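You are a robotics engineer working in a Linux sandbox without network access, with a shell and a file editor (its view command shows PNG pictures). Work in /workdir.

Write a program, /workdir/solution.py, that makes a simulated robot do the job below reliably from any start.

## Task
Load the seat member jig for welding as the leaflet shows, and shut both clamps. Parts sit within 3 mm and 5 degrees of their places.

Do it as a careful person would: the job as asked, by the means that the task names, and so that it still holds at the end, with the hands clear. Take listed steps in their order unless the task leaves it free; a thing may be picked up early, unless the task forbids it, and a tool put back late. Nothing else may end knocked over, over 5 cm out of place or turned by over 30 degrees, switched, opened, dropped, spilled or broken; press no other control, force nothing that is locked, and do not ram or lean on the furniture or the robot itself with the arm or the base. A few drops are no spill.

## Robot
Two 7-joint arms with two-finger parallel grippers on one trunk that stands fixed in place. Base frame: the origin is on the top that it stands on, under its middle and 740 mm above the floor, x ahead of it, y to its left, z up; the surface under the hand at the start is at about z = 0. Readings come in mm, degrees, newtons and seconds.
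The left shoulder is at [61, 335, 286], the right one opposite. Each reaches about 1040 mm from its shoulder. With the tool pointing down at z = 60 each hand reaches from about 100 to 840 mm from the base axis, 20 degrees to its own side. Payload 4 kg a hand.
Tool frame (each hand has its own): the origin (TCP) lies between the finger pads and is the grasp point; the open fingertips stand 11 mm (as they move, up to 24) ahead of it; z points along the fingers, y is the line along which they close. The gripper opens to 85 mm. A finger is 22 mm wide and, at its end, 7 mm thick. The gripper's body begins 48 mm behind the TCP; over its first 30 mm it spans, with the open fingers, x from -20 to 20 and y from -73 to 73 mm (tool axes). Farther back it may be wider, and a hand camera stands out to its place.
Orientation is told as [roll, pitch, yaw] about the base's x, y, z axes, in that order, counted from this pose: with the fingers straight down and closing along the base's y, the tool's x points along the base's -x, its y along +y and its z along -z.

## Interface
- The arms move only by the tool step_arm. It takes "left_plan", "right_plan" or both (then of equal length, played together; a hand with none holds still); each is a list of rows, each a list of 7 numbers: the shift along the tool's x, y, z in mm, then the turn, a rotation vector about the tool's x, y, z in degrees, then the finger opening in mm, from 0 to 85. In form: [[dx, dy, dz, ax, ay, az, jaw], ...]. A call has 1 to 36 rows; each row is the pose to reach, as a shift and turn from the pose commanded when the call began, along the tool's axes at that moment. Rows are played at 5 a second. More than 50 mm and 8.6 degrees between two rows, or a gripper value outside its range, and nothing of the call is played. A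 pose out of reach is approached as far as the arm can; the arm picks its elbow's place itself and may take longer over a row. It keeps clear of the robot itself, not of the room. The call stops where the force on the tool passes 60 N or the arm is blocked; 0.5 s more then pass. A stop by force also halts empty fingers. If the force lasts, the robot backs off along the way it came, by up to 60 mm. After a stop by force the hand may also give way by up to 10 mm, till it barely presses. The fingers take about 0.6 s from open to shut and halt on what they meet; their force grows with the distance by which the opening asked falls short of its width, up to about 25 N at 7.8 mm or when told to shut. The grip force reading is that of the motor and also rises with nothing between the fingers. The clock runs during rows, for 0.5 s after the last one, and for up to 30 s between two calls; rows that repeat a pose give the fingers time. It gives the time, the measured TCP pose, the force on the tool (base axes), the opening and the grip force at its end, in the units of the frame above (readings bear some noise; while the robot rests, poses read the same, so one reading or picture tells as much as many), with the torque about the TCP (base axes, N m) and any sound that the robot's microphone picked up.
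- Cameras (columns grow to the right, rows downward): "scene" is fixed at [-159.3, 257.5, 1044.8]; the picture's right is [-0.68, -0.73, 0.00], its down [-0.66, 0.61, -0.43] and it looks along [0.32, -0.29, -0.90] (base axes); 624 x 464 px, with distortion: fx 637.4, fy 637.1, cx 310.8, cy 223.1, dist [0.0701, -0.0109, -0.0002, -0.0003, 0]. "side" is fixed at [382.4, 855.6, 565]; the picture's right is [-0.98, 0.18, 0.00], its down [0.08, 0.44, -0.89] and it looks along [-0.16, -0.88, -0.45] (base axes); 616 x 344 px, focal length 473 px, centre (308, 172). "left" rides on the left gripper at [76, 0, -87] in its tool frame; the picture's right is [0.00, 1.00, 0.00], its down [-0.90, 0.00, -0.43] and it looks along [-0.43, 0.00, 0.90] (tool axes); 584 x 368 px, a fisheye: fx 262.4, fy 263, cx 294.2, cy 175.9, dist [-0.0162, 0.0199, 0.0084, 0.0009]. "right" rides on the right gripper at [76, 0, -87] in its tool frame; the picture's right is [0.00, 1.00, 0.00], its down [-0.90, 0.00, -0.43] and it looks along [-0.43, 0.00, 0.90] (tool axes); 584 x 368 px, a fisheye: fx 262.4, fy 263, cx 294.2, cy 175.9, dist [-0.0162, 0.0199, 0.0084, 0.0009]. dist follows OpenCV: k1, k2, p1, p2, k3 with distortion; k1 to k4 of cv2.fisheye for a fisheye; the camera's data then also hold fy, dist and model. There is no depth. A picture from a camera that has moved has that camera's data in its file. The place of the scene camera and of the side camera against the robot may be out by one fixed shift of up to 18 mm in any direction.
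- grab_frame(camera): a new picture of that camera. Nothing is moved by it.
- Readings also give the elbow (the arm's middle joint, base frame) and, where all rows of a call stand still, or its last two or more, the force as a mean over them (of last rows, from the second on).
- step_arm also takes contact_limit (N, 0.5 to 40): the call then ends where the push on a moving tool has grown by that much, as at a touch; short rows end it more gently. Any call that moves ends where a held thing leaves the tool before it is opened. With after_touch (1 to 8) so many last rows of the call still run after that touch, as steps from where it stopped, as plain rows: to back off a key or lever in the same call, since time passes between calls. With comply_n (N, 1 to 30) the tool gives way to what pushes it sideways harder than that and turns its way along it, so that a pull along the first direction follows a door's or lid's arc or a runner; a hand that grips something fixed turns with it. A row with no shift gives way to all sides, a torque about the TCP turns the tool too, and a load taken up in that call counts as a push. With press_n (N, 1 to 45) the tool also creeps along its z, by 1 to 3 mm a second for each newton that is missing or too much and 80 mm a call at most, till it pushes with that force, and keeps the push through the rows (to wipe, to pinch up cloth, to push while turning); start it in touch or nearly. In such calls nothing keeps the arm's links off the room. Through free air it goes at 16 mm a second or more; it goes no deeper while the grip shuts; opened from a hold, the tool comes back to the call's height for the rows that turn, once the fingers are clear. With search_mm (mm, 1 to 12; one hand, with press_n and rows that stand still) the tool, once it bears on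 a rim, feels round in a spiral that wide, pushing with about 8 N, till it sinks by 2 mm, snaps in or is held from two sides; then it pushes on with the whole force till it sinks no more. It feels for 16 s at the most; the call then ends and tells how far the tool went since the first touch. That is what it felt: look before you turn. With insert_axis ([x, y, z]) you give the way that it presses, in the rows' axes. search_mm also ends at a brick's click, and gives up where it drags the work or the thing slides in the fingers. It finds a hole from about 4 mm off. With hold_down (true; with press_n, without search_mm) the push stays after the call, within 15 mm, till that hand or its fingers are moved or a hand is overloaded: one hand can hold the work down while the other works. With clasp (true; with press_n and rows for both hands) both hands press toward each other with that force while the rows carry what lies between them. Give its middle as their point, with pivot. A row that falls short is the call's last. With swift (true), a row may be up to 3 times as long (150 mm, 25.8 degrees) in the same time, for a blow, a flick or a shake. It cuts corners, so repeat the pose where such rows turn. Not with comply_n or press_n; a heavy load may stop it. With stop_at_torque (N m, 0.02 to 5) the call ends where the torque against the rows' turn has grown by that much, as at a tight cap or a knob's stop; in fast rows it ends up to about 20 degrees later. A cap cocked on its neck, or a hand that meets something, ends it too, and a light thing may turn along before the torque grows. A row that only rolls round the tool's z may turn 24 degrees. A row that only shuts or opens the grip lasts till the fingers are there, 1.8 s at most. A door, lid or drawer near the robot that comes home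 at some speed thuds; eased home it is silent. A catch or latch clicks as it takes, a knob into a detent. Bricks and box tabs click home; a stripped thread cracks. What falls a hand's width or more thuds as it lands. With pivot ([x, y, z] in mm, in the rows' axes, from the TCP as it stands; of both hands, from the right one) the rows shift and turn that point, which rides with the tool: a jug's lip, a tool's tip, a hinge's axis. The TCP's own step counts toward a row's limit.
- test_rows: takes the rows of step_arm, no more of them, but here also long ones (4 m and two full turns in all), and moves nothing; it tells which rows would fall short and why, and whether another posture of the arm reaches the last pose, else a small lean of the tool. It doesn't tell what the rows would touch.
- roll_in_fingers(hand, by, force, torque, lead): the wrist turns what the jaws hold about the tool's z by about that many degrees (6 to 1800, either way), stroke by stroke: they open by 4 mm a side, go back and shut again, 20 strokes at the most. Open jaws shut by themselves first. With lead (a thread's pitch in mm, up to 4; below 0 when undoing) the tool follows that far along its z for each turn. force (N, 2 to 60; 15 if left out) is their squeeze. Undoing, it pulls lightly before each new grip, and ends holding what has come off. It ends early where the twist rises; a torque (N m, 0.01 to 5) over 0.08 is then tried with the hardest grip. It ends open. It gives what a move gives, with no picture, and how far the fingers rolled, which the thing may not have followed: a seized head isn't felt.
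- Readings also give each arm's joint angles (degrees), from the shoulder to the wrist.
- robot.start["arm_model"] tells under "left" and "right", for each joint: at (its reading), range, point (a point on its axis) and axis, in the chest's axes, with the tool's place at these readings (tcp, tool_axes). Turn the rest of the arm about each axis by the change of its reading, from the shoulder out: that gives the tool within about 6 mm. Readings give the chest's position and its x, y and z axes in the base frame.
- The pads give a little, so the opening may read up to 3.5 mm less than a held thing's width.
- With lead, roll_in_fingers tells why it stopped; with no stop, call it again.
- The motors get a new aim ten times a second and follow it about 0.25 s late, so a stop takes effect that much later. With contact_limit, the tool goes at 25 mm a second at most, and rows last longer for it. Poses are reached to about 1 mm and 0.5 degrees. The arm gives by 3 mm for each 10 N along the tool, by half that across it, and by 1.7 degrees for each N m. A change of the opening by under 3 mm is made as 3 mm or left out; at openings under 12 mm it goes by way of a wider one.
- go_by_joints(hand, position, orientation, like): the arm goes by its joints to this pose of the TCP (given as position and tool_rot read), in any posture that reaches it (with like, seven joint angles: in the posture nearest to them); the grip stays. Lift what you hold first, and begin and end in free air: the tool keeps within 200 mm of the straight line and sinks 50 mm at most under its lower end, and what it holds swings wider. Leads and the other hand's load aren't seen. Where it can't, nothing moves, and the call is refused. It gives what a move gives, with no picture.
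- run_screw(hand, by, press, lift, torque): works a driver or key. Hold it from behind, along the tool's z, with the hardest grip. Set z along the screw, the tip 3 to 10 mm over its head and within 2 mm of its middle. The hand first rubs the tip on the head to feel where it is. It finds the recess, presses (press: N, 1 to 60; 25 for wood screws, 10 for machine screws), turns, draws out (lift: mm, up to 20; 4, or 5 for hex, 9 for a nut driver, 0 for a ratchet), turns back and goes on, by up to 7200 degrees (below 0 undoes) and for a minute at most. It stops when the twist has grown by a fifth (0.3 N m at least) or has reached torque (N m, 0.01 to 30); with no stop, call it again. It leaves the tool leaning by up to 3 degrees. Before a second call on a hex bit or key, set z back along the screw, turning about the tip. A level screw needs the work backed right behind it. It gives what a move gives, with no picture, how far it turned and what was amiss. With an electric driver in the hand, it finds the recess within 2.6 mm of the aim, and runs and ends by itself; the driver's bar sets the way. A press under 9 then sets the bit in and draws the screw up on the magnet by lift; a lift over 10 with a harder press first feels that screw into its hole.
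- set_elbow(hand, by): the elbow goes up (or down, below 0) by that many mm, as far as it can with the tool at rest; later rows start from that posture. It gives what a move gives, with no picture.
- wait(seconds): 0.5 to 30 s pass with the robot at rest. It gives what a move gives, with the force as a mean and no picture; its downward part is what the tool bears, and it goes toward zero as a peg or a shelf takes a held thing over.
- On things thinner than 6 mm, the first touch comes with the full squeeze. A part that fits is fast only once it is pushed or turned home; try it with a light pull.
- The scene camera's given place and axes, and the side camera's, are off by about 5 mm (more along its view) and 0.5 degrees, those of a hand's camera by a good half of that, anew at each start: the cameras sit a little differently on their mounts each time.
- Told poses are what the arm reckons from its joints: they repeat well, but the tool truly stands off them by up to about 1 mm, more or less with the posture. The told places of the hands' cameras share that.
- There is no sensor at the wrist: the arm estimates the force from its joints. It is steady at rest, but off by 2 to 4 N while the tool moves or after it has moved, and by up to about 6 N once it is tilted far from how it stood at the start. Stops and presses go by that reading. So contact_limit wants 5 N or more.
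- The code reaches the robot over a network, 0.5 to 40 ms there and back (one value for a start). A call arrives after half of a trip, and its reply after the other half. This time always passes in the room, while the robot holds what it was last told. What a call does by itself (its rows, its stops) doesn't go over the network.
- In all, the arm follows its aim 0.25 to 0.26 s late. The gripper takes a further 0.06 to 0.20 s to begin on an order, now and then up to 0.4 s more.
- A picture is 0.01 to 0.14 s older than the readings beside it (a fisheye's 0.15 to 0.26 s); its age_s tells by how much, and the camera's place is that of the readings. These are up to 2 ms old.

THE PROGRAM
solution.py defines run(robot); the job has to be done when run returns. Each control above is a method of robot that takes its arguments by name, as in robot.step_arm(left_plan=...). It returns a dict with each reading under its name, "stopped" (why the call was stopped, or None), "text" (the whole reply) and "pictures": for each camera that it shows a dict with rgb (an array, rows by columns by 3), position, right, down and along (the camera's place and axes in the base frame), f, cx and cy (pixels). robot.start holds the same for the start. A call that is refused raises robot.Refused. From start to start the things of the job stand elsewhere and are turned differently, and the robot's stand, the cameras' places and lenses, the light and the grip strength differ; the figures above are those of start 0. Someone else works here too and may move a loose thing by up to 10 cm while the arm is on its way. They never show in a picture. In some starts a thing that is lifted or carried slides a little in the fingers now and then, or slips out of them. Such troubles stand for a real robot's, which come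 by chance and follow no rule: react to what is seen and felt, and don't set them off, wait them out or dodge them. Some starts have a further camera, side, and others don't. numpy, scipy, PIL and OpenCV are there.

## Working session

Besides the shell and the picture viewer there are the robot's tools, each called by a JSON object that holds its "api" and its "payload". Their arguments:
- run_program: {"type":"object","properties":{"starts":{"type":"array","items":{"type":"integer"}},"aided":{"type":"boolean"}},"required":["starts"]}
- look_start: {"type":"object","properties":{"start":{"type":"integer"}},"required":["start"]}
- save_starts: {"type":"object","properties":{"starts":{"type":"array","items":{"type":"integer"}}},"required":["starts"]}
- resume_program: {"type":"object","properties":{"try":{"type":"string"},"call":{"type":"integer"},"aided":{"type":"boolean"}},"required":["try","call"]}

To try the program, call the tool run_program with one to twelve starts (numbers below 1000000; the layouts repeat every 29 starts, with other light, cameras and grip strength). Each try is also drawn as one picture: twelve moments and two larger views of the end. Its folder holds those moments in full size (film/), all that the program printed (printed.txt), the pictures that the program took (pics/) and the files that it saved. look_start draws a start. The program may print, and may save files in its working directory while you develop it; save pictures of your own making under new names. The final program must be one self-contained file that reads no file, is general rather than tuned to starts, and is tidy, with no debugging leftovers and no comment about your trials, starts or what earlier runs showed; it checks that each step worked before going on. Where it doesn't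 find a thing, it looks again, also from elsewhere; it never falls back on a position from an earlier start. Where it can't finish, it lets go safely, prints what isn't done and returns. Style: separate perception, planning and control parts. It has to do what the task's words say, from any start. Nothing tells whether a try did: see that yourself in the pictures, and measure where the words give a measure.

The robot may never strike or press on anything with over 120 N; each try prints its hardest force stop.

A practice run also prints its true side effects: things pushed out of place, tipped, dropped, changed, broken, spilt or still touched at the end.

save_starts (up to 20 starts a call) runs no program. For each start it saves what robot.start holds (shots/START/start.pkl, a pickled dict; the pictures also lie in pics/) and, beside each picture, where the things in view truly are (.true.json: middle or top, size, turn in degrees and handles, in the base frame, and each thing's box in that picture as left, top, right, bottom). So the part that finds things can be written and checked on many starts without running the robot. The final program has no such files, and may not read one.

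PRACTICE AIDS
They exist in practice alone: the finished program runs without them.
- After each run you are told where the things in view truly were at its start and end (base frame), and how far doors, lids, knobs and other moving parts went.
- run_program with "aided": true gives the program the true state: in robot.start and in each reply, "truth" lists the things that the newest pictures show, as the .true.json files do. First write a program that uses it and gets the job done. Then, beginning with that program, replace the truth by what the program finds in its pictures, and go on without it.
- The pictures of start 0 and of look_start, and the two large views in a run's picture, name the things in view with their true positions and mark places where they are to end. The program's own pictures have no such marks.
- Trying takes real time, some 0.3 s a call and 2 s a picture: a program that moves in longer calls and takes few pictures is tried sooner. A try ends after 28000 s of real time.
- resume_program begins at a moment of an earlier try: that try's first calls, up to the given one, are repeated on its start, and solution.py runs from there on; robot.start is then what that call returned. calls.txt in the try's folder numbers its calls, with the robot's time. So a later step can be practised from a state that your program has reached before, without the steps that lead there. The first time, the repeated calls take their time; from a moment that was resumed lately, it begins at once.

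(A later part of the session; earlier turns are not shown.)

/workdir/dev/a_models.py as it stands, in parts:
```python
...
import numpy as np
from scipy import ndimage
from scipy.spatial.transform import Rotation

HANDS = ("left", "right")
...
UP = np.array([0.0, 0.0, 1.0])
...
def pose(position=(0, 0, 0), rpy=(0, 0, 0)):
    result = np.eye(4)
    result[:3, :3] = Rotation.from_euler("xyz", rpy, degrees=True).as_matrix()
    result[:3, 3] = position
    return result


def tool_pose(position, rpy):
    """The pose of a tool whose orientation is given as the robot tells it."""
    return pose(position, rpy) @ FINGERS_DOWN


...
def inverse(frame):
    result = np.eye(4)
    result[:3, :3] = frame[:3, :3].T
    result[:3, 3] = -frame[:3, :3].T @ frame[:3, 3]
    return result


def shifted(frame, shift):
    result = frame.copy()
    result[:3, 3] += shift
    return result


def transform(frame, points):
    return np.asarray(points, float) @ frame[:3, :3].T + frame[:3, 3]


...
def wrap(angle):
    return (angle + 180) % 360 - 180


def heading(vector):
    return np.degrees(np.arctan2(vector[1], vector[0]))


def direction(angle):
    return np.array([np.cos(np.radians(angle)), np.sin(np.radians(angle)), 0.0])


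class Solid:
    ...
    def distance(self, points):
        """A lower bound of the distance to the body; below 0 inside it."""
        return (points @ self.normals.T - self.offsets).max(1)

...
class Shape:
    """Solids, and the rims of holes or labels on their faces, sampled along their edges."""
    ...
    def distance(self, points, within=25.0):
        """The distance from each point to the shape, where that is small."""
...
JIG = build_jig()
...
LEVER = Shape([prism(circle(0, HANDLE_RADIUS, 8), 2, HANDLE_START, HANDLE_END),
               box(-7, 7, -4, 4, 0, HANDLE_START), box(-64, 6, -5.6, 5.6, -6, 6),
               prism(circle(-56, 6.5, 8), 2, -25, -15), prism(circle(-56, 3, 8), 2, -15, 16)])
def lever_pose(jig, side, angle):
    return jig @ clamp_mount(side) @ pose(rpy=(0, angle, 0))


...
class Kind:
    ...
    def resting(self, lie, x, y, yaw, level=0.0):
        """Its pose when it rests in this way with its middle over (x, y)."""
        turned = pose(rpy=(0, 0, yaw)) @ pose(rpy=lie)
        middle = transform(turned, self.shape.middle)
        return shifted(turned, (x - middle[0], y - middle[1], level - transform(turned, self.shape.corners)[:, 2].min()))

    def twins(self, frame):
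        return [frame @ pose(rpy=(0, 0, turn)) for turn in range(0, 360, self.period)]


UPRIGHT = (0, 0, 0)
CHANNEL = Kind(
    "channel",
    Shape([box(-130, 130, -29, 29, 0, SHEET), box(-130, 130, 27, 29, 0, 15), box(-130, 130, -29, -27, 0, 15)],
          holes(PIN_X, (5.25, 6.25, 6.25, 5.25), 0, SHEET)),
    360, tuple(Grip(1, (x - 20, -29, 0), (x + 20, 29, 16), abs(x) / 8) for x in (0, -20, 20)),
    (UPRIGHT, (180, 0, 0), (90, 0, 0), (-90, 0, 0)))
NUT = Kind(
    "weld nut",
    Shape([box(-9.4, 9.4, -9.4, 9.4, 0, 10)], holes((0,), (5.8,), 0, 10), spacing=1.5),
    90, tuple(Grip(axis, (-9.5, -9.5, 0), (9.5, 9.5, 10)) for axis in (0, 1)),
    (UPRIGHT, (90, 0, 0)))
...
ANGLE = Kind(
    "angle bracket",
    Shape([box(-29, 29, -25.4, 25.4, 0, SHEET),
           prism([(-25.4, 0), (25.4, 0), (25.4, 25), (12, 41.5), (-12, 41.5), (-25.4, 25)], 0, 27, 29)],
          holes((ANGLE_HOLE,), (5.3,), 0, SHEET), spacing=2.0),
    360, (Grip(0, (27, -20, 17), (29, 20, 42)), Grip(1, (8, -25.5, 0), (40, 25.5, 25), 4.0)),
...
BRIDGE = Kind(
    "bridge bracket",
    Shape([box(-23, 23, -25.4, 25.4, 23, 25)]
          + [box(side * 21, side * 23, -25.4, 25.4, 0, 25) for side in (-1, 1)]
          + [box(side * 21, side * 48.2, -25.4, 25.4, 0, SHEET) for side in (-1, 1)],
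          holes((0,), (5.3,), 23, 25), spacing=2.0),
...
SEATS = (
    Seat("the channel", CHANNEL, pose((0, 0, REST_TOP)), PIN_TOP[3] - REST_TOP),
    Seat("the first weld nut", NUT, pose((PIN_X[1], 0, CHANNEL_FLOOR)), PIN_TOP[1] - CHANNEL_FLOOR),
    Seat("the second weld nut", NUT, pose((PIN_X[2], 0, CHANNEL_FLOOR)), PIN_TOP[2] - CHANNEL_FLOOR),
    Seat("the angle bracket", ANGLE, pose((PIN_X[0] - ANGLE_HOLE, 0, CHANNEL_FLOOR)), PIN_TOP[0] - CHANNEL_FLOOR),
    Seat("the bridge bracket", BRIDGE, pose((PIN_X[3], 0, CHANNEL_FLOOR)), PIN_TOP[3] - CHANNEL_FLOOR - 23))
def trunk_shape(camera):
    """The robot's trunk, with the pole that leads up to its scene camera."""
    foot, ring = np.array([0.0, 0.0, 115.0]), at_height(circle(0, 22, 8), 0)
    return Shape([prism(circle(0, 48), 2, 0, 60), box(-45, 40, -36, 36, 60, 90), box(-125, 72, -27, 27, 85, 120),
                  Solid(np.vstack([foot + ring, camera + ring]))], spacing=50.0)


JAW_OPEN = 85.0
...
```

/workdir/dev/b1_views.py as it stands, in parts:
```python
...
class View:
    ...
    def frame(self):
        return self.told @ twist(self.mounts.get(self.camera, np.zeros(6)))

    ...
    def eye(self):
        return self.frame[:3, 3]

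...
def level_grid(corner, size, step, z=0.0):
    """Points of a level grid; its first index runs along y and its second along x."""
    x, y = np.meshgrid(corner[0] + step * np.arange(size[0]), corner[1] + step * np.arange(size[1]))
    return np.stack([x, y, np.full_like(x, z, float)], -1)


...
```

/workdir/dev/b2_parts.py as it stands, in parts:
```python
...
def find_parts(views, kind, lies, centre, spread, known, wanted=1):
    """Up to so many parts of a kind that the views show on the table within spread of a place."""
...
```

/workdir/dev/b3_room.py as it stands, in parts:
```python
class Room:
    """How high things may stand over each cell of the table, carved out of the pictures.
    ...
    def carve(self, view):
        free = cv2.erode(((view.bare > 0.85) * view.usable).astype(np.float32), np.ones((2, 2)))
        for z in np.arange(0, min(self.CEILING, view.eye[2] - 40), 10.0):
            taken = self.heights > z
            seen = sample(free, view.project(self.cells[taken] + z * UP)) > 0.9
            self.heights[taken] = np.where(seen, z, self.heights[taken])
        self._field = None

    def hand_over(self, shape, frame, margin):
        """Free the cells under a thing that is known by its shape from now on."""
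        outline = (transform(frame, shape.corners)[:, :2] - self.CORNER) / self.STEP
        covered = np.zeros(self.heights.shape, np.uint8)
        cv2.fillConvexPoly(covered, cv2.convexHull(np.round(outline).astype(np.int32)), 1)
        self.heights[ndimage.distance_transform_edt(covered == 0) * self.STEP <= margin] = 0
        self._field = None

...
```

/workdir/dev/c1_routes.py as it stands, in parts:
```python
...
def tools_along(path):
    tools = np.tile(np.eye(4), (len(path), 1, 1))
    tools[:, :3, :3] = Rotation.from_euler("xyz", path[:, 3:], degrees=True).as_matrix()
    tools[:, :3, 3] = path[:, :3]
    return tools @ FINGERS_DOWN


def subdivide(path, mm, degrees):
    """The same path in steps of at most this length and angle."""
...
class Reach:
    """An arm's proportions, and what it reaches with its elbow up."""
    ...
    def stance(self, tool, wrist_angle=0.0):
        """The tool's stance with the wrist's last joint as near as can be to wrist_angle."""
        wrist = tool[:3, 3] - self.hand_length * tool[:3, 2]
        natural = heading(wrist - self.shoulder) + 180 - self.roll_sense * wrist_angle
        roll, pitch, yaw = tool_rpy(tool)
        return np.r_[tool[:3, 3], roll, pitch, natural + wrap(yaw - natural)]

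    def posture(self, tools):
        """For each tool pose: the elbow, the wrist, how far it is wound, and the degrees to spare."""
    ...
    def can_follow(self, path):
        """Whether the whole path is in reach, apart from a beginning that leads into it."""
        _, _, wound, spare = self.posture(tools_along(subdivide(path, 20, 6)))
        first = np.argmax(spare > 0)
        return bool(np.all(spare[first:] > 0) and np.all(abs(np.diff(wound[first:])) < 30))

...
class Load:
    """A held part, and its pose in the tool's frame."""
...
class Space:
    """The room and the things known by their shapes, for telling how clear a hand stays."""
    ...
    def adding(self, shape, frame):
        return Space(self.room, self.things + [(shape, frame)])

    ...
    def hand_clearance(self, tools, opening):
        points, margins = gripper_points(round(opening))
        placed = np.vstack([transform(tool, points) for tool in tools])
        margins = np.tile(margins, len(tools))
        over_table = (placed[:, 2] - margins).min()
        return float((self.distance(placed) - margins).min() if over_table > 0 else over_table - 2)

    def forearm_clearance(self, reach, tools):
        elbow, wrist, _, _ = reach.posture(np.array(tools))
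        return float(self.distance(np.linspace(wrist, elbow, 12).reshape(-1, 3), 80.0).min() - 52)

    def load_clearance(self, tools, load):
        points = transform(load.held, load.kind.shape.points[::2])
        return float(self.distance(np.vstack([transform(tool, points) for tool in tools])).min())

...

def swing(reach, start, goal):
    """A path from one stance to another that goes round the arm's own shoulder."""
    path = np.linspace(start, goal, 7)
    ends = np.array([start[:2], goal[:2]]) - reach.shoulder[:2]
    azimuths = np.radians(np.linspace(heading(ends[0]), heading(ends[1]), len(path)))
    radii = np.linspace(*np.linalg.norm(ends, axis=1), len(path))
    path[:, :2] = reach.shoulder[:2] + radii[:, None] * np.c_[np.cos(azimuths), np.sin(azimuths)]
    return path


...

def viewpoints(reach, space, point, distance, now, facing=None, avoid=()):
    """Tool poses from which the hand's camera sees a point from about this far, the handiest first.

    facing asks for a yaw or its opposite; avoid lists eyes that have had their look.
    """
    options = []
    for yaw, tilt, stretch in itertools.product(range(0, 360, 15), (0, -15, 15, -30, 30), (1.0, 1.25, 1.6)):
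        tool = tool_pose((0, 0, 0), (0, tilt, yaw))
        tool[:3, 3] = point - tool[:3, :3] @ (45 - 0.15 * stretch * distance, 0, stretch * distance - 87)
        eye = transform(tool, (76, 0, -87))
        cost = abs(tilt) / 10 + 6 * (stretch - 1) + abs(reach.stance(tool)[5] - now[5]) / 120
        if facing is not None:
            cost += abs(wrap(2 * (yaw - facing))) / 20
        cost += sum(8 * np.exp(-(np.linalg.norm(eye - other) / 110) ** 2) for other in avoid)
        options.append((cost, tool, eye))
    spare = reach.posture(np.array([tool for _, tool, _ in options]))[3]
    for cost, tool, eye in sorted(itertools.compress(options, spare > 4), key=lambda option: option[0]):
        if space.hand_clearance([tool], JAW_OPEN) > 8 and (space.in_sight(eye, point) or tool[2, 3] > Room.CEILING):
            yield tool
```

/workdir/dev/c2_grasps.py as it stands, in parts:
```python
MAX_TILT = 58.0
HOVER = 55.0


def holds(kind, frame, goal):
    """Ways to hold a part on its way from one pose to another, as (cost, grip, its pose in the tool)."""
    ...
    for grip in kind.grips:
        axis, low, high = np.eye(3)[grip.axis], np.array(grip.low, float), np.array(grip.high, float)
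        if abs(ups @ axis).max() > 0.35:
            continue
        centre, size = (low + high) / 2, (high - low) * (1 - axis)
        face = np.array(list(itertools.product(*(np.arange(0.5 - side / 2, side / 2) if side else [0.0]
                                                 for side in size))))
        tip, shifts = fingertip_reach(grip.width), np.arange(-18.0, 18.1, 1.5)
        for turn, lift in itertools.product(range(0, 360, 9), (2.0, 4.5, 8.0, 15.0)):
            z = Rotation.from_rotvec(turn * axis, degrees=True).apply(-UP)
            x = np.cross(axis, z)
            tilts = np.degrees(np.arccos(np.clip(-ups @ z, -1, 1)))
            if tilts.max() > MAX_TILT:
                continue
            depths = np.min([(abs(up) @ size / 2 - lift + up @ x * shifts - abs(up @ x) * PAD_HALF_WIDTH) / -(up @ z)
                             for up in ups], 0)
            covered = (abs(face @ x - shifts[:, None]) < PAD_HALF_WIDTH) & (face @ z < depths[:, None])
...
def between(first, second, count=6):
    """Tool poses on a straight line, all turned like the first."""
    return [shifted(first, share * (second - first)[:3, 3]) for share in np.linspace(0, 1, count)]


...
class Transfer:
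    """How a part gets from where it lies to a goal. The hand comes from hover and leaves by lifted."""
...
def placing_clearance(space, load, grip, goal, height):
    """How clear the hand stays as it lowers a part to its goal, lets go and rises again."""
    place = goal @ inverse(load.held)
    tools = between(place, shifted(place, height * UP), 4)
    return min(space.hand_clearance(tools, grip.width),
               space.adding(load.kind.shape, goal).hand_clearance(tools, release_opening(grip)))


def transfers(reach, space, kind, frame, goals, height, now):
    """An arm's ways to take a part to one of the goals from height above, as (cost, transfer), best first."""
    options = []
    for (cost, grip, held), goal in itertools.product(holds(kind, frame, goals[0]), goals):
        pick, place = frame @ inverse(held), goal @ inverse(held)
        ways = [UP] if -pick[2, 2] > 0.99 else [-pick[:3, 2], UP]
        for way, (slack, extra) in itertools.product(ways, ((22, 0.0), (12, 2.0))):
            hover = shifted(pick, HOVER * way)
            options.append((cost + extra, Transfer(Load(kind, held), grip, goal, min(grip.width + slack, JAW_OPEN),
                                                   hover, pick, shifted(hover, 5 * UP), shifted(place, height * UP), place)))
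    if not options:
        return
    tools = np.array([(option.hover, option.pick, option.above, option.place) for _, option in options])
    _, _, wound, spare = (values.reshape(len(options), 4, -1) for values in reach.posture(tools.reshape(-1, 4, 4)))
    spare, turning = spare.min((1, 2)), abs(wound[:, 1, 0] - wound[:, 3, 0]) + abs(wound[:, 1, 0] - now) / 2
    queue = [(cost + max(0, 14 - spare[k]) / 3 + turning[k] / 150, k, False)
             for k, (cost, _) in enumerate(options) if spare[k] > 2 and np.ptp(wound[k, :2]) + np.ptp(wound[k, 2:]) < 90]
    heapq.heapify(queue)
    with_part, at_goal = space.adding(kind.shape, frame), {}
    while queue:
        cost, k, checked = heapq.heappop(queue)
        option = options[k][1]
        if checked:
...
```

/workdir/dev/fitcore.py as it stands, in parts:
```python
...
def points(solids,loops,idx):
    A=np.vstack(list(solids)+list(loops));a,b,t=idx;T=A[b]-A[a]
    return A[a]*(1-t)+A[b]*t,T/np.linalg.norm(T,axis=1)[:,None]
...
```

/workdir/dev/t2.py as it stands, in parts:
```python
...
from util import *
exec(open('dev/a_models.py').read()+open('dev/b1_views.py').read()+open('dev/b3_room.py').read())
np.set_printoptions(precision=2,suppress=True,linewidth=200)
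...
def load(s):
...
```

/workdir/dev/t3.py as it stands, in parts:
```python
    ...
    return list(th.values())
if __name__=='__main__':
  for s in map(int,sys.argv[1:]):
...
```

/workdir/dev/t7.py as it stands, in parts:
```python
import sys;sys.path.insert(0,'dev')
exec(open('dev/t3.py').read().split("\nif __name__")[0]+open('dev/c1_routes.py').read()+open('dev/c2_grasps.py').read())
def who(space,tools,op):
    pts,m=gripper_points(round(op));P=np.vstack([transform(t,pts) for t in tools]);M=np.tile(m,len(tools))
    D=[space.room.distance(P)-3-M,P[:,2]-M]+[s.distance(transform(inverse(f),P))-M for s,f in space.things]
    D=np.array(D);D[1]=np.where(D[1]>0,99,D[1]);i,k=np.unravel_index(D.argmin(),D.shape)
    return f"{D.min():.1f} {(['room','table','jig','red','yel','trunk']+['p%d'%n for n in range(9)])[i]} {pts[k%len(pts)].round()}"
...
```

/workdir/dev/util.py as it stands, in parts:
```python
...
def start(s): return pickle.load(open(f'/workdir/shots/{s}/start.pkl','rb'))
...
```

```bash
cd /workdir; python - <<'EOF'
p='dev/c1_routes.py';s=open(p).read()
a=s.index("def swing(");b=s.index("def viewpoints(")
s=s[:a]+'''def waypoints(reach, start, goal):
    """The stances that a route may pass: its ends, above its ends, and round the arm's shoulder."""
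    levels = (100, 150, 210, 330)
    stances = [np.r_[end[:2], z, end[3:]] for end in (start, goal) for z in levels if z > end[2] + 10]
    for radius, azimuth, z in itertools.product((320, 450, 580), range(-100, 101, 25), levels):
        place = np.r_[reach.shoulder[:2], z] + radius * direction(azimuth)
        stances += [np.r_[place, turn] for turn in (start[3:], goal[3:], (0, 0, azimuth + 180))]
    stances = np.array(stances)
    return np.vstack([start, goal, stances[reach.posture(tools_along(stances))[3] > 6]])


def routes(reach, space, start, goal, opening, load=None):
    """Clear ways from one stance to another, the shortest first; a load is carried low."""
    def clearance(path):
        tools = tools_along(subdivide(path, 15, 6))
        carried = np.inf if load is None else space.load_clearance(tools, load) - 10
        return min(space.hand_clearance(tools, opening) - 4, space.forearm_clearance(reach, tools), carried)

    stances = waypoints(reach, start, goal)
    at_ends = [min(0.0, clearance(end[None]) - 0.5) for end in (start, goal)]
    steps = stances[:, None] - stances
    lengths = np.linalg.norm(steps[..., :3], axis=2) + 1.5 * np.linalg.norm(steps[..., 3:], axis=2)
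    costs = 60 + lengths * (1 if load is None else 1 + (stances[:, None, 2] + stances[:, 2]) / 300)

    @lru_cache(maxsize=None)
    def is_clear(*legs):
        path = stances[list(legs)]
        return reach.can_follow(path) and clearance(path) >= min([0.0] + [at_ends[k] for k in legs if k < 2])

    for _ in range(400):
        totals, before = csgraph.dijkstra(costs, indices=0, return_predecessors=True)
        if np.isinf(totals[1]):
            return
        way = [1]
        while way[0]:
            way.insert(0, before[way[0]])
        blocked = [k for k in way[1:-1] if not is_clear(k)]
        costs[blocked, :] = costs[:, blocked] = np.inf
        if not blocked:
            legs = list(zip(way, way[1:]))
            barred = next((leg for leg in legs if not is_clear(*leg)), None)
            if barred is None:
                yield stances[way]
            costs[barred or max(legs, key=lambda leg: lengths[leg])] = np.inf


'''+s[b:]
s=s.replace('''        points = transform(load.held, load.kind.shape.points[::2])
        return float(self.distance(np.vstack([transform(tool, points) for tool in tools])).min())''','''        points = transform(load.held, load.kind.shape.points[::3])
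        placed = np.vstack([transform(tool, points) for tool in tools])
        return float(min(self.distance(placed).min(), placed[:, 2].min()))''')
s=s.replace('''        return bool(np.all(spare[first:] > 0) and np.all(abs(np.diff(wound[first:])) < 30))''','''        return bool(first < 6 and np.all(spare[first:] > 0) and np.all(abs(np.diff(wound[first:])) < 30))''')
open(p,'w').write(s)
p='dev/a_models.py';s=open(p).read()
s=s.replace("from scipy import ndimage\n","from scipy import ndimage\nfrom scipy.sparse import csgraph\n");open(p,'w').write(s)

p='dev/c2_grasps.py';s=open(p).read()
s=s.replace('''def transfers(reach, space, kind, frame, goals, height, now):
    """An arm's ways to take a part to one of the goals from height above, as (cost, transfer), best first."""
    options = []
    for (cost, grip, held), goal in itertools.product(holds(kind, frame, goals[0]), goals):
        pick, place = frame @ inverse(held), goal @ inverse(held)
        ways = [UP] if -pick[2, 2] > 0.99 else [-pick[:3, 2], UP]
        for way, (slack, extra) in itertools.product(ways, ((22, 0.0), (12, 2.0))):
            hover = shifted(pick, HOVER * way)
            options.append((cost + extra, Transfer(Load(kind, held), grip, goal, min(grip.width + slack, JAW_OPEN),
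                                                   hover, pick, shifted(hover, 5 * UP), shifted(place, height * UP), place)))
''','''def transfers(reach, space, kind, frame, goals, height, wound_now, skews=(0,)):
    """An arm's ways to take a part to one of the goals from height above, as (cost, transfer), best first.

    skews lists by how much the fingers may stand askew to the part's faces.
    """
    options = []
    for (cost, grip, held), goal, skew in itertools.product(holds(kind, frame, goals[0]), goals, skews):
        middle = pose(transform(frame, kind.shape.middle))
        pick = middle @ pose(rpy=(0, 0, skew)) @ inverse(middle) @ frame @ inverse(held)
        place, width = goal @ inverse(held), grip.width * abs(direction(skew)).sum()
        ways = [UP] if -pick[2, 2] > 0.99 else [-pick[:3, 2], UP]
        for way, (slack, extra) in itertools.product(ways, ((22, 0.0), (12, 2.0))):
            hover = shifted(pick, HOVER * way)
            options.append((cost + extra + min(abs(skew), 15) / 5, Transfer(
                Load(kind, held), grip, goal, min(width + slack, JAW_OPEN),
                hover, pick, shifted(hover, 5 * UP), shifted(place, height * UP), place)))
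''').replace("wound[:, 1, 0] - now)","wound[:, 1, 0] - wound_now)")
s+='''

def free_spots(space, reaches, jig, kind, frame):
    """Places before the jig with room to set a part down and take it anew, the handiest first."""
    spots = transform(jig, level_grid((-360, -280), (37, 10), 20.0, 4.0).reshape(-1, 3))
    room = np.min([space.distance(spots + z * UP, 200.0) for z in (0, 60)], 0) - kind.shape.radius
    spare = np.max([reach.posture(np.array([tool_pose(spot + 25 * UP, (0, 0, heading(reach.shoulder - spot)))
                                            for spot in spots]))[3] for reach in reaches], 0)
    costs = np.linalg.norm(spots - frame[:3, 3], axis=1) / 50 + np.maximum(60 - room, 0) / 6 + np.maximum(20 - spare, 0) / 3
    chosen = []
    for k in np.argsort(costs):
        if room[k] > -0.4 * kind.shape.radius and spots[k, 0] > 60 and all(np.linalg.norm(spots[k] - other) > 70 for other in chosen):
            chosen.append(spots[k])
    return chosen
'''
open(p,'w').write(s)
EOF
cat > dev/t6.py <<'EOF'
import sys;sys.path.insert(0,'dev')
exec(open('dev/t3.py').read().split("\nif __name__")[0]+open('dev/c1_routes.py').read()+open('dev/c2_grasps.py').read())
for s in map(int,sys.argv[1:]):
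    V,j=load(s);st=start(s);known=[(JIG,j)]+[(LEVER,lever_pose(j,k,95)) for k in(-1,1)]+[(trunk_shape(V[0].eye),np.eye(4))]
    room=Room()
    for v in V: room.carve(v)
    loose=[];R={h:Reach(st,h) for h in HANDS}
    for kind in (CHANNEL,NUT,ANGLE,BRIDGE): loose+=find_parts(V,kind,[UPRIGHT],transform(j,(-40,-80,0)),500,known,2 if kind is NUT else 1)
    for sh,f in known[:3]+[(g.kind.shape,g.frame) for g in loose]: room.hand_over(sh,f,15)
    room.hand_over(Shape(known[3][0].solids[:3]),np.eye(4),15)
    def show(name,goals,height,skews=(0,)):
        ok=False
        for h in HANDS:
            r=R[h];t=time.time()
            c,o=next(transfers(r,space,g.kind,g.frame,goals,height,0,skews),(None,None))
            if o is None: continue
            t1=time.time()-t;ok=True
            way=next(routes(r,space,r.stance(o.lifted),r.stance(o.above),o.grip.width,o.load),None)
            print(s,name,h,round(c,1),'axis',o.grip.axis,'gap',round(o.gap),r.stance(o.pick).round(),r.stance(o.place).round(),'route',None if way is None else (len(way),round(way[:,2].max())),round(t1,1),round(time.time()-t-t1,1))
        return ok
    for seat in SEATS:
        g=loose.pop(0);space=Space(room,known+[(o.kind.shape,o.frame) for o in loose]);goal=j@seat.place
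        if not show(seat.name,g.kind.twins(goal),seat.entry+12):
            for spot in free_spots(space,R.values(),j,g.kind,g.frame)[:2]:
                print('spot',spot.round())
                show(' DOWN',[g.kind.resting(UPRIGHT,*spot[:2],y) for y in range(0,360,45)],25,(0,-15,15,-30,30,45))
        known=known+[(g.kind.shape,goal)]
EOF
python dev/t6.py 0 1 3 4 21 25 28
```

```text
0 the channel left 3.3 axis 1 gap 80 [169.  19.  26.   0.  -9.  91.] [286. -51.  61.   0.  -9.  90.] route (3, 119) 0.7 0.2
0 the channel right 1.9 axis 1 gap 80 [168.  20.  24.  -0.  -0. 271.] [286. -50.  60.  -0.  -0. 270.] route (3, 150) 0.1 0.2
0 the first weld nut left 13.5 axis 0 gap 41 [137. 243.  28.   0. -36. 123.] [286. -21.  66.   0. -36.  90.] route (3, 100) 0.3 0.1
0 the first weld nut right 4.7 axis 0 gap 41 [133. 249.  28.   0.  -9. 123.] [286. -15.  65.   0.  -9.  90.] route (3, 100) 0.8 0.1
spot [166. 230.   4.]
spot [146. 150.   4.]
0 the angle bracket right 6.7 axis 0 gap 24 [265. 238.  48.  -0.  27. 182.] [280.  20.  85.   0.  27. 180.] route (3, 150) 1.4 0.2
0 the bridge bracket left 1.3 axis 0 gap 68 [  77. -158.   27.    0.    0.   17.] [ 286. -122.   64.   -0.    0.    0.] route (3, 100) 0.1 0.1
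1 the channel left 1.6 axis 1 gap 80 [490. 244.  22.   0.  -0. 240.] [435. 414.  57.   0.   0. 225.] route (3, 150) 0.6 0.1
1 the first weld nut left 3.9 axis 1 gap 41 [321. 181.  28.   0.  -9. 192.] [410. 389.  65.   0.  -9. 225.] route (3, 100) 0.2 0.1
1 the second weld nut left 4.0 axis 0 gap 41 [416.   9.  28.   0.  -9. 154.] [437. 415.  65.   0.  -9. 225.] route (2, 98) 0.5 0.0
1 the angle bracket left 4.1 axis 0 gap 24 [244.  95.  43.  -0.  -0. 264.] [386. 364.  81.  -0.   0. 135.] route (3, 150) 0.1 0.2
1 the bridge bracket left 1.0 axis 0 gap 68 [697. 468.  27.  -0.  -0. 136.] [486. 465.  64.  -0.   0. 135.] route (3, 100) 0.1 0.2
3 the channel left 1.2 axis 1 gap 80 [561. 280.  22.   0.  -0. 214.] [435. 413.  57.   0.  -0. 225.] route (3, 150) 0.6 0.1
3 the first weld nut left 15.4 axis 0 gap 31 [224. 270.  28.  -0. -18. 135.] [411. 390.  66.   0. -18. 225.] route (3, 150) 0.9 0.3
3 the second weld nut left 6.4 axis 1 gap 41 [276.  83.  28.  -0.  -9. 241.] [436. 415.  65.   0.  -9. 225.] route (3, 100) 1.3 0.1
3 the angle bracket left 0.9 axis 0 gap 24 [428. 176.  43.   0.  -0. 110.] [385. 363.  81.   0.   0. 135.] route (3, 150) 0.1 0.1
3 the angle bracket right 8.8 axis 0 gap 24 [431. 169.  44.   0. -45. 110.] [390. 358.  81.   0. -45. 135.] route (3, 150) 0.1 0.1
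3 the bridge bracket left 1.3 axis 0 gap 68 [727. 538.  27.   0.   0. 202.] [485. 464.  64.   0.   0. 135.] route (3, 100) 0.1 0.2
4 the channel left 2.2 axis 1 gap 80 [  85. -149.   22.   -0.   -0.  191.] [ 284. -100.   57.    0.    0.   90.] route (3, 150) 0.7 0.2
4 the first weld nut left 10.3 axis 0 gap 41 [164. 199.  29.   0. -27. 133.] [284. -69.  66.   0. -27.  90.] route (3, 100) 0.2 0.1
4 the first weld nut right 2.9 axis 0 gap 41 [161. 202.  26.   0.   0. 133.] [284. -65.  64.   0.   0.  90.] route (3, 100) 0.2 0.1
4 the second weld nut left 7.0 axis 0 gap 41 [140. 132.  28.   0. -18.  96.] [ 284. -104.   66.    0.  -18.   90.] route (2, 98) 0.1 0.0
4 the second weld nut right 2.7 axis 0 gap 41 [139. 133.  26.  -0.  -0. 276.] [ 284. -103.   64.   -0.   -0.  270.] route (2, 96) 0.1 0.0
4 the angle bracket left 3.6 axis 0 gap 24 [114.  32.  49.  -0.   0. 207.] [284. -29.  87.   0.  -0. 180.] route (3, 150) 0.2 0.1
4 the angle bracket right 1.9 axis 0 gap 24 [114.  32.  49.  -0.   0. 207.] [284. -29.  87.   0.  -0. 180.] route (3, 150) 0.1 0.1
4 the bridge bracket right 11.7 axis 1 gap 73 [ 264. -398.   38.    0.  -36.  121.] [ 285. -167.   76.   -0.  -36.  270.] route (5, 210) 0.3 3.8
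21 the channel left 10.6 axis 1 gap 80 [ 104. -225.   24.   -0.   36.   -1.] [285. -74.  60.   0.  36.  90.] route None 3.0 4.6
spot [ 85. 200.   4.]
21  DOWN left 18.4 axis 1 gap 35 [248. 137.  29.  -0. -27.  28.] [ 85. 195.  29.   0. -27.  90.] route (2, 83) 3.8 0.0
21  DOWN right 10.7 axis 0 gap 39 [254. 139.  26.  -0.   0. 178.] [ 87. 200.  26.   0.   0. 180.] route (2, 86) 30.0 0.0
spot [185. 160.   4.]
21  DOWN left 18.4 axis 1 gap 35 [248. 137.  29.  -0. -27.  28.] [182. 156.  29.   0. -27.  45.] route (2, 83) 6.6 0.0
21  DOWN right 10.6 axis 0 gap 39 [252. 139.  28.  -0.   9. 178.] [185. 160.  28.   0.   9. 180.] route (2, 87) 32.3 0.0
21 the second weld nut left 13.6 axis 0 gap 41 [182. 220.  29.   0. -27. 111.] [ 280. -102.   66.   -0.  -27.   -0.] route (3, 100) 0.4 0.1
21 the second weld nut right 2.6 axis 0 gap 41 [181. 224.  26.  -0.  -0. 291.] [ 285. -104.   64.   -0.   -0.  270.] route (3, 100) 0.1 0.1
21 the angle bracket left 7.1 axis 0 gap 24 [ 80. 123.  44.  -0. -45. 181.] [277. -30.  81.  -0. -45.  -0.] route (2, 119) 0.1 0.0
21 the angle bracket right 2.0 axis 0 gap 24 [ 72. 123.  43.   0.   0. 361.] [285. -30.  81.   0.  -0. 180.] route (2, 118) 0.1 0.0
21 the bridge bracket left 2.0 axis 0 gap 68 [143. -52.  27.  -0.  -0. 148.] [ 285. -172.   64.   -0.    0.   -0.] route (3, 150) 0.1 0.4
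21 the bridge bracket right 6.0 axis 0 gap 68 [143. -52.  27.  -0.  -0. 148.] [ 285. -172.   64.   -0.    0.  360.] route (3, 150) 0.3 0.3
25 the channel left 1.8 axis 1 gap 80 [555. 206.  22.   0.  -0.  87.] [436. 414.  57.  -0.  -0.  45.] route (3, 150) 0.7 0.1
25 the channel right 7.0 axis 1 gap 80 [555. 200.  24.  -0.  36. 267.] [431. 410.  60.   0.  36. 225.] route None 0.1 6.2
25 the first weld nut left 4.3 axis 1 gap 41 [434.  89.  28.   0.   9.  81.] [410. 389.  65.  -0.   9. 135.] route (2, 98) 0.7 0.0
25 the first weld nut right 8.9 axis 0 gap 41 [439.  88.  29.   0.  27. 351.] [407. 385.  66.   0.  27. 225.] route None 0.3 7.3
25 the second weld nut left 12.4 axis 0 gap 41 [197. 242.  29.  -0. -27. 152.] [441. 412.  66.  -0. -27. 135.] route (4, 150) 0.4 0.5
25 the angle bracket left 5.4 axis 0 gap 24 [282. 176.  43.   0.   0.  85.] [386. 364.  81.   0.  -0. 315.] route (3, 150) 0.1 0.2
25 the bridge bracket left 1.3 axis 0 gap 68 [663. 599.  27.   0.   0. 208.] [487. 465.  64.  -0.   0. 135.] route (4, 210) 0.1 0.8
28 the channel left 4.2 axis 1 gap 80 [158. 124.  24.   0. -18.  96.] [285.  -4.  60.   0. -18.  90.] route (3, 150) 0.6 0.2
28 the channel right 1.2 axis 1 gap 80 [157. 128.  22.  -0.   0. 276.] [285.  -0.  57.  -0.  -0. 270.] route (3, 150) 0.1 0.4
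spot [145. 220.   4.]
28  DOWN left 12.2 axis 0 gap 48 [315. 246.  27.   0. -45. 180.] [145. 210.  27.   0. -45.  90.] route (4, 150) 0.9 0.9
28  DOWN right 10.2 axis 0 gap 48 [311. 246.  29.   0. -27. 180.] [149. 223.  29.   0. -27. 225.] route (4, 150) 20.2 0.2
spot [145. 140.   4.]
28  DOWN left 9.8 axis 0 gap 48 [311. 246.  29.   0. -27. 180.] [145. 134.  29.   0. -27.  90.] route (4, 150) 1.3 1.2
28  DOWN right 10.2 axis 0 gap 48 [311. 246.  29.   0. -27. 180.] [149. 143.  29.   0. -27. 225.] route (4, 150) 27.0 0.3
28 the second weld nut right 4.1 axis 1 gap 41 [249. 243.  28.   0.   9. 186.] [285.  -2.  65.   0.   9. 180.] route (3, 100) 0.6 0.1
28 the angle bracket right 1.4 axis 0 gap 24 [185. 348.  43.  -0.   0. 296.] [285.  70.  81.  -0.   0. 360.] route (4, 150) 0.1 0.5
28 the bridge bracket left 1.3 axis 0 gap 68 [  36. -152.   27.   -0.    0.   -1.] [285. -72.  64.  -0.   0.   0.] route (3, 150) 0.1 0.2
```

```bash
cd /workdir; cat > dev/t8.py <<'EOF'
import sys;sys.path.insert(0,'dev')
exec(open('dev/t7.py').read().split("\nfor s in map")[0])
def setup(s):
    global V,j,st,known,room,loose,R
    V,j=load(s);st=start(s);known=[(JIG,j)]+[(LEVER,lever_pose(j,k,95)) for k in(-1,1)]+[(trunk_shape(V[0].eye),np.eye(4))]
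    room=Room()
    for v in V: room.carve(v)
    loose=[];R={h:Reach(st,h) for h in HANDS}
    for kind in (CHANNEL,NUT,ANGLE,BRIDGE): loose+=find_parts(V,kind,[UPRIGHT],transform(j,(-40,-80,0)),500,known,2 if kind is NUT else 1)
    for sh,f in known[:3]+[(g.kind.shape,g.frame) for g in loose]: room.hand_over(sh,f,15)
    room.hand_over(Shape(known[3][0].solids[:3]),np.eye(4),15)
if __name__=='__main__':
    setup(0);g=loose[2];space=Space(room,known+[(o.kind.shape,o.frame) for o in loose[3:]])
    res=[]
    for hd in range(0,360,8):
      for tilt in range(0,70,6):
        for sense in (1,-1):
          t=tool_pose((0,0,0),(0,tilt*sense,hd+(0 if sense>0 else 180)))
          low=transform(t,[(-11,0,24),(11,0,24)]);low=low[low[:,2].argmin()] if tilt else np.array([0,0,-24.])
          t[:3,3]=g.middle*[1,1,0]+2*UP-low+direction(hd)*(3 if tilt else 0)
          hover=shifted(t,-30*t[:3,2]);sp=[R[h].spare(t,hover) for h in HANDS]
          if max(sp)>0:
            w=who(space,between(t,hover),36);res.append((float(w.split()[0]),w,wrap(hd+90),tilt,sense,np.round(sp)))
    for r in sorted(res,key=lambda r:-r[0])[:25]: print(r[1:])
    setup(21);g=loose[0];space=Space(room,known+[(o.kind.shape,o.frame) for o in loose[1:]]);r=R['left']
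    for c,o in itertools.islice(transfers(r,space,g.kind,g.frame,[j@SEATS[0].place],57,0),6):
        a,b=r.stance(o.lifted),r.stance(o.above);print(round(c,1),a.round(),b.round(),r.posture(np.array([o.lifted,o.above]))[2:])
    for z in (100,150,210):
        p=np.array([a,np.r_[a[:2],z,a[3:]],np.r_[b[:2],z,b[3:]],b]);T=tools_along(subdivide(p,30,12));P=r.posture(T)
        print(z,P[2].round(),P[3].round(),[round(space.load_clearance([t],o.load)) for t in T],[round(space.hand_clearance([t],58)) for t in T],[round(space.forearm_clearance(r,[t])) for t in T])
EOF
python dev/t8.py
```

```text
('1.3 red [ 18.  19. -22.]', -166, 30, 1, array([-11.,   4.]))
('1.3 red [-18. -19. -22.]', -166, 30, -1, array([-11.,   4.]))
('0.8 red [  6. -19. -28.]', 178, 12, -1, array([-1., 38.]))
('0.8 red [ -6. -19. -28.]', 178, 24, -1, array([-12.,  11.]))
('0.8 red [ 18.  19. -29.]', -174, 24, 1, array([-12.,   6.]))
('0.8 red [-18. -19. -29.]', -174, 24, -1, array([-6., 15.]))
('0.6 red [  6. -19. -28.]', 178, 18, -1, array([-13.,  25.]))
('0.6 red [ 18.  19. -22.]', -158, 30, 1, array([-15.,  11.]))
('0.6 red [-18. -19. -22.]', -158, 30, -1, array([-15.,  11.]))
('0.5 p0 [  8. -30.  -8.]', 122, 42, -1, array([ 30., -90.]))
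('0.2 red [-18. -19. -29.]', -174, 18, -1, array([-13.,  27.]))
('-0.1 red [ 18. -18. -36.]', 178, 6, -1, array([-1., 49.]))
('-0.1 red [ 18.  19. -22.]', -166, 24, 1, array([-10.,  11.]))
('-0.1 red [-18. -19. -22.]', -166, 24, -1, array([-14.,  18.]))
('-0.4 red [-18. -20. -16.]', 122, 36, -1, array([ 26., -90.]))
('-0.4 red [ 18.  19. -22.]', -150, 30, 1, array([-20.,  18.]))
('-0.5 red [-18. -19. -29.]', -174, 12, -1, array([-3., 39.]))
('-0.6 red [ 18.  19. -29.]', 106, 30, 1, array([-4., 15.]))
('-0.6 red [-54.  10. -81.]', 170, 6, -1, array([ 1., 48.]))
('-0.9 red [  6. -19. -28.]', 170, 12, -1, array([ 0., 37.]))
('-0.9 red [  6. -19. -28.]', 170, 18, -1, array([-0., 24.]))
('-1.0 red [ -6. -19. -28.]', 170, 24, -1, array([0., 9.]))
('-1.4 red [-18. -19. -29.]', -166, 18, -1, array([-7., 30.]))
('-1.5 red [ 18.  20. -16.]', 114, 30, 1, array([-3.,  8.]))
('-1.5 red [ 18.  19. -22.]', -158, 24, 1, array([-13.,  17.]))
10.6 [ 137. -225.   74.   -0.   36.   -1.] [285. -74. 117.   0.  36.  90.] (array([130.54, -39.56]), array([32.46, 13.17]))
10.6 [ 104. -225.   84.   -0.   36.   -1.] [285. -74. 117.   0.  36.  90.] (array([129.23, -39.56]), array([33.77, 13.17]))
11.4 [ 135. -225.   76.   -0.   36.   -1.] [285. -76. 119.   0.  36.  90.] (array([130.36, -41.08]), array([32.64, 13.52]))
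11.4 [ 103. -225.   87.   -0.   36.   -1.] [285. -76. 119.   0.  36.  90.] (array([129.03, -41.08]), array([33.97, 13.52]))
12.6 [ 137. -225.   74.   -0.   36.   -1.] [285. -74. 117.   0.  36.  90.] (array([130.54, -39.56]), array([32.46, 13.17]))
12.6 [ 104. -225.   84.   -0.   36.   -1.] [285. -74. 117.   0.  36.  90.] (array([129.23, -39.56]), array([33.77, 13.17]))
100 [129. 128. 127. 127. 127. 128. 131. 135. -39. -32. -40.] [34. 35. 36. 36. 36. 35. 29. 23. 17. 12. 13.] [25, 25, 25, 21, 7, 18, 18, 14, 4, 1, 11] [12, 12, 17, 17, 17, 17, 17, 17, 17, 17, 17] [28, 28, 28, 28, 28, 28, 28, 28, 28, 28, 28]
150 [129. 128. 126. 125. 123. 122. 120. 120. 119. 120. 121. 124. -48. -40.] [34. 35. 35. 33. 40. 41. 43. 38. 31. 25. 19. 15. 14. 13.] [25, 25, 25, 25, 25, 21, 7, 19, 25, 25, 16, 22, 21, 11] [12, 12, 12, 12, 17, 17, 17, 17, 17, 17, 17, 17, 17, 17] [28, 28, 28, 28, 28, 28, 28, 28, 28, 28, 28, 28, 28, 28]
210 [129. 128. 126. 124. 122. 121. 118. 116. 113. 110. 108. 105. 101.  97. 106. 117. 129. -40.] [34. 35. 34. 32. 29. 26. 35. 42. 49. 42. 35. 29. 24. 20. 18. 16. 14. 13.] [25, 25, 25, 25, 25, 25, 25, 21, 7, 19, 25, 25, 25, 25, 25, 23, 21, 11] [12, 12, 12, 12, 12, 12, 17, 17, 17, 17, 17, 17, 17, 17, 17, 17, 17, 17] [28, 28, 28, 28, 28, 28, 28, 28, 28, 28, 28, 28, 28, 27, 28, 28, 28, 28]
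```

```bash
cd /workdir; python - <<'EOF'
p='dev/c1_routes.py';s=open(p).read()
s=s.replace("np.all(abs(np.diff(wound[first:])) < 30))","np.all(abs(np.diff(wound[first:])) < 250))")
open(p,'w').write(s)
p='dev/c2_grasps.py';s=open(p).read()
s=s.replace("range(0, 360, 9), (2.0","range(0, 360, 6), (2.0")
a=s.index("def transfers(");b=s.index("def free_spots(")
s=s[:a]+'''def picking_ways(space, kind, frame, grip, held, pick, width):
    """Clear ways to come down on a part and lift it, as (cost, gap between the fingers, hover pose)."""
    with_part = space.adding(kind.shape, frame)
    gaps = [min(width + slack, JAW_OPEN) for slack in (22, 12)]
    if max(with_part.hand_clearance([pick], gap) for gap in gaps) < TIGHTEST:
        return
    for way in [UP] if -pick[2, 2] > 0.999 else [-pick[:3, 2], UP]:
        hover = shifted(pick, HOVER * way)
        lifting = between(pick, shifted(hover, 5 * UP))
        if space.load_clearance(lifting[1:], Load(kind, held)) > 1:
            shut = space.hand_clearance(lifting, width)
            for extra, gap in zip((0, 2), gaps):
                clearance = min(shut, with_part.hand_clearance(between(pick, hover), gap))
                if clearance >= TIGHTEST:
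                    yield extra + max(0, 4 - clearance) + 6 * max(0, -clearance), gap, hover


def transfers(reach, space, kind, frame, goals, height, wound_now, skews=(0,)):
    """An arm's ways to take a part to one of the goals from height above, as (cost, transfer), best first.

    skews lists by how much the fingers may stand askew to the part's faces.
    """
    def strain(spare):
        return np.where(spare > 1, np.maximum(0, 14 - spare) / 3, np.inf)

    def placings(grip, held):
        for goal in goals:
            place = goal @ inverse(held)
            _, _, wound, spare = reach.posture(np.array([place, shifted(place, height * UP)]))
            if spare.min() > 1 and space.forearm_clearance(reach, [place]) > 0:
                clearance = placing_clearance(space, Load(kind, held), grip, goal, height)
                if clearance >= 0:
                    yield strain(spare.min()) + max(0, 1.5 - clearance), wound[0], goal, place

    middle, order, queue, places = pose(transform(frame, kind.shape.middle)), itertools.count(), [], {}
    turned = np.array([middle @ pose(rpy=(0, 0, skew)) @ inverse(middle) @ frame for skew in skews])
    for cost, grip, held in holds(kind, frame, goals[0]):
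        picks = turned @ inverse(held)
        _, _, wounds, spares = reach.posture(picks)
        for skew, pick, wound, extra in zip(skews, picks, wounds, strain(spares)):
            extra += min(abs(skew), 15) / 5 + abs(wound - wound_now) / 300
            heapq.heappush(queue, (cost + extra, next(order), (grip, held, skew, pick, wound)))
    while queue and np.isfinite(queue[0][0]):
        cost, _, entry = heapq.heappop(queue)
        if isinstance(entry, Transfer):
            yield cost, entry
            continue
        grip, held, skew, pick, wound = entry
        ways = picking_ways(space, kind, frame, grip, held, pick, grip.width * abs(direction(skew)).sum())
        way = min((way for way in ways if reach.spare(way[2]) > 1), key=lambda way: way[0], default=None)
        if way is None or space.forearm_clearance(reach, [pick]) < 0:
            continue
        if id(held) not in places:
            places[id(held)] = held, list(placings(grip, held))
        for extra, place_wound, goal, place in places[id(held)][1]:
            transfer = Transfer(Load(kind, held), grip, goal, way[1], way[2], pick, shifted(way[2], 5 * UP),
                                shifted(place, height * UP), place)
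            heapq.heappush(queue, (cost + way[0] + extra + abs(place_wound - wound) / 150, next(order), transfer))


'''+s[b:]
s=s.replace("HOVER = 55.0\n","HOVER = 55.0\nTIGHTEST = -0.9\n").replace("def picking_ways(space, kind, frame, grip, held, pick, width)","def picking_ways(space, kind, frame, held, pick, width)").replace("picking_ways(space, kind, frame, grip, held,","picking_ways(space, kind, frame, held,")
open(p,'w').write(s)
EOF
sed -i 's/(0,-15,15,-30,30,45)/range(-36,46,9)/' dev/t6.py; python dev/t6.py 0 21 28 4
```

```text
0 the channel left 3.1 axis 1 gap 80 [169.  19.  25.   0.  -6.  91.] [286. -52.  61.   0.  -6.  90.] route (3, 210) 0.8 0.4
0 the channel right 1.9 axis 1 gap 80 [168.  20.  24.  -0.  -0. 271.] [286. -50.  60.  -0.  -0. 270.] route (3, 150) 0.2 0.2
0 the first weld nut left 11.8 axis 0 gap 41 [135. 245.  28.   0. -30. 123.] [286. -19.  66.   0. -30.  90.] route (3, 100) 0.2 0.1
0 the first weld nut right 4.7 axis 0 gap 41 [132. 250.  27.   0.  -6. 123.] [286. -13.  65.   0.  -6.  90.] route (3, 100) 0.2 0.0
spot [166. 230.   4.]
spot [146. 150.   4.]
0 the angle bracket left 19.0 axis 1 gap 73 [270. 240.  38.  -0.  12. 272.] [286.  22.  75.  -0.  12. 270.] route (4, 330) 0.5 1.1
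0 the angle bracket right 6.6 axis 0 gap 24 [265. 238.  45.  -0.  30. 182.] [280.  20.  83.   0.  30. 180.] route (3, 150) 1.6 0.2
0 the bridge bracket left 1.3 axis 0 gap 68 [  77. -158.   27.    0.    0.   17.] [ 286. -122.   64.   -0.    0.    0.] route (3, 100) 0.2 0.0
21 the channel left 10.6 axis 1 gap 80 [ 104. -225.   24.   -0.   36.   -1.] [285. -74.  60.   0.  36.  90.] route (3, 150) 1.7 0.1
spot [ 85. 200.   4.]
21  DOWN left 18.5 axis 1 gap 34 [247. 135.  28.  -0. -36.  34.] [ 91. 195.  28.   0. -36. 135.] route (2, 78) 1.8 0.0
21  DOWN right 10.6 axis 0 gap 39 [254. 139.  27.  -0.   6. 178.] [ 86. 199.  27.   0.   6. 135.] route (2, 87) 4.9 0.0
spot [185. 160.   4.]
21  DOWN left 17.1 axis 1 gap 34 [247. 135.  28.  -0. -36.  34.] [185. 152.  28.   0. -36.  90.] route (2, 78) 1.7 0.0
21  DOWN right 10.3 axis 0 gap 39 [254. 139.  27.  -0.   6. 178.] [186. 160.  27.   0.   6. 180.] route (2, 87) 4.6 0.0
21 the second weld nut left 9.9 axis 0 gap 41 [182. 222.  29.   0. -24. 111.] [ 281. -102.   66.   -0.  -24.   -0.] route (3, 100) 0.1 0.1
21 the second weld nut right 2.6 axis 0 gap 41 [181. 224.  26.  -0.  -0. 291.] [ 285. -104.   64.   -0.   -0.  270.] route (3, 100) 0.2 0.1
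21 the angle bracket left 7.3 axis 0 gap 24 [ 81. 123.  43.  -0. -48. 181.] [277. -30.  81.  -0. -48.  -0.] route (3, 150) 0.2 0.1
21 the angle bracket right 2.0 axis 0 gap 24 [ 72. 123.  43.   0.   0. 361.] [285. -30.  81.   0.  -0. 180.] route (2, 118) 0.4 0.0
21 the bridge bracket left 2.0 axis 0 gap 68 [143. -52.  27.  -0.  -0. 148.] [ 285. -172.   64.   -0.    0.   -0.] route (3, 150) 0.2 0.4
21 the bridge bracket right 7.8 axis 1 gap 73 [144. -50.  38.  -0. -12. 238.] [ 285. -170.   75.   -0.  -12.  270.] route (3, 150) 1.3 0.2
28 the channel left 4.2 axis 1 gap 80 [158. 124.  24.   0. -18.  96.] [285.  -4.  60.   0. -18.  90.] route (3, 150) 0.7 0.2
28 the channel right 1.2 axis 1 gap 80 [157. 128.  22.  -0.   0. 276.] [285.  -0.  57.  -0.  -0. 270.] route (3, 150) 0.2 0.5
spot [145. 220.   4.]
28  DOWN left 12.2 axis 0 gap 48 [313. 246.  27.   0. -42. 177.] [145. 212.  27.   0. -42.  90.] route (4, 150) 1.6 1.1
28  DOWN right 10.6 axis 0 gap 48 [310. 246.  28.   0. -30. 177.] [149. 223.  28.   0. -30. 225.] route (4, 150) 2.2 0.2
spot [145. 140.   4.]
28  DOWN left 10.3 axis 0 gap 48 [309. 246.  29.   0. -24. 177.] [148. 137.  29.   0. -24. 135.] route (3, 210) 0.8 0.5
28  DOWN right 10.5 axis 0 gap 48 [309. 246.  29.   0. -24. 177.] [148. 137.  29.   0. -24. 135.] route (4, 150) 2.1 0.3
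28 the second weld nut right 4.8 axis 1 gap 41 [248. 243.  28.   0.  12. 186.] [284.  -2.  65.   0.  12. 180.] route (3, 100) 0.8 0.1
28 the angle bracket right 1.4 axis 0 gap 24 [185. 348.  43.  -0.   0. 296.] [285.  70.  81.  -0.   0. 360.] route (4, 150) 0.2 0.4
28 the bridge bracket left 1.3 axis 0 gap 68 [  36. -152.   27.   -0.    0.   -1.] [285. -72.  64.  -0.   0.   0.] route (3, 150) 0.1 0.2
28 the bridge bracket right 18.1 axis 0 gap 68 [  31. -152.   42.   -0.  -36.  359.] [280. -72.  80.  -0. -36. 360.] route (3, 210) 0.5 0.1
4 the channel left 2.2 axis 1 gap 80 [  85. -149.   22.   -0.   -0.  191.] [ 284. -100.   57.    0.    0.   90.] route (3, 150) 0.7 0.3
4 the first weld nut left 9.0 axis 0 gap 41 [163. 200.  29.   0. -24. 133.] [284. -67.  66.   0. -24.  90.] route (3, 100) 0.1 0.1
4 the first weld nut right 2.9 axis 0 gap 41 [161. 202.  26.   0.   0. 133.] [284. -65.  64.   0.   0.  90.] route (3, 100) 0.2 0.1
4 the second weld nut left 6.9 axis 0 gap 41 [140. 131.  29.   0. -24.  96.] [ 281. -102.   66.   -0.  -24.    0.] route (2, 99) 0.2 0.0
4 the second weld nut right 2.7 axis 0 gap 41 [139. 133.  26.  -0.  -0. 276.] [ 284. -103.   64.   -0.   -0.  270.] route (2, 96) 0.2 0.0
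4 the angle bracket left 3.6 axis 0 gap 24 [114.  32.  49.  -0.   0. 207.] [284. -29.  87.   0.  -0. 180.] route (3, 150) 0.2 0.1
4 the angle bracket right 1.9 axis 0 gap 24 [114.  32.  49.  -0.   0. 207.] [284. -29.  87.   0.  -0. 180.] route (3, 150) 0.2 0.1
4 the bridge bracket right 11.7 axis 1 gap 73 [ 264. -398.   38.    0.  -36.  121.] [ 285. -167.   76.   -0.  -36.  270.] route (5, 210) 0.5 3.8
```

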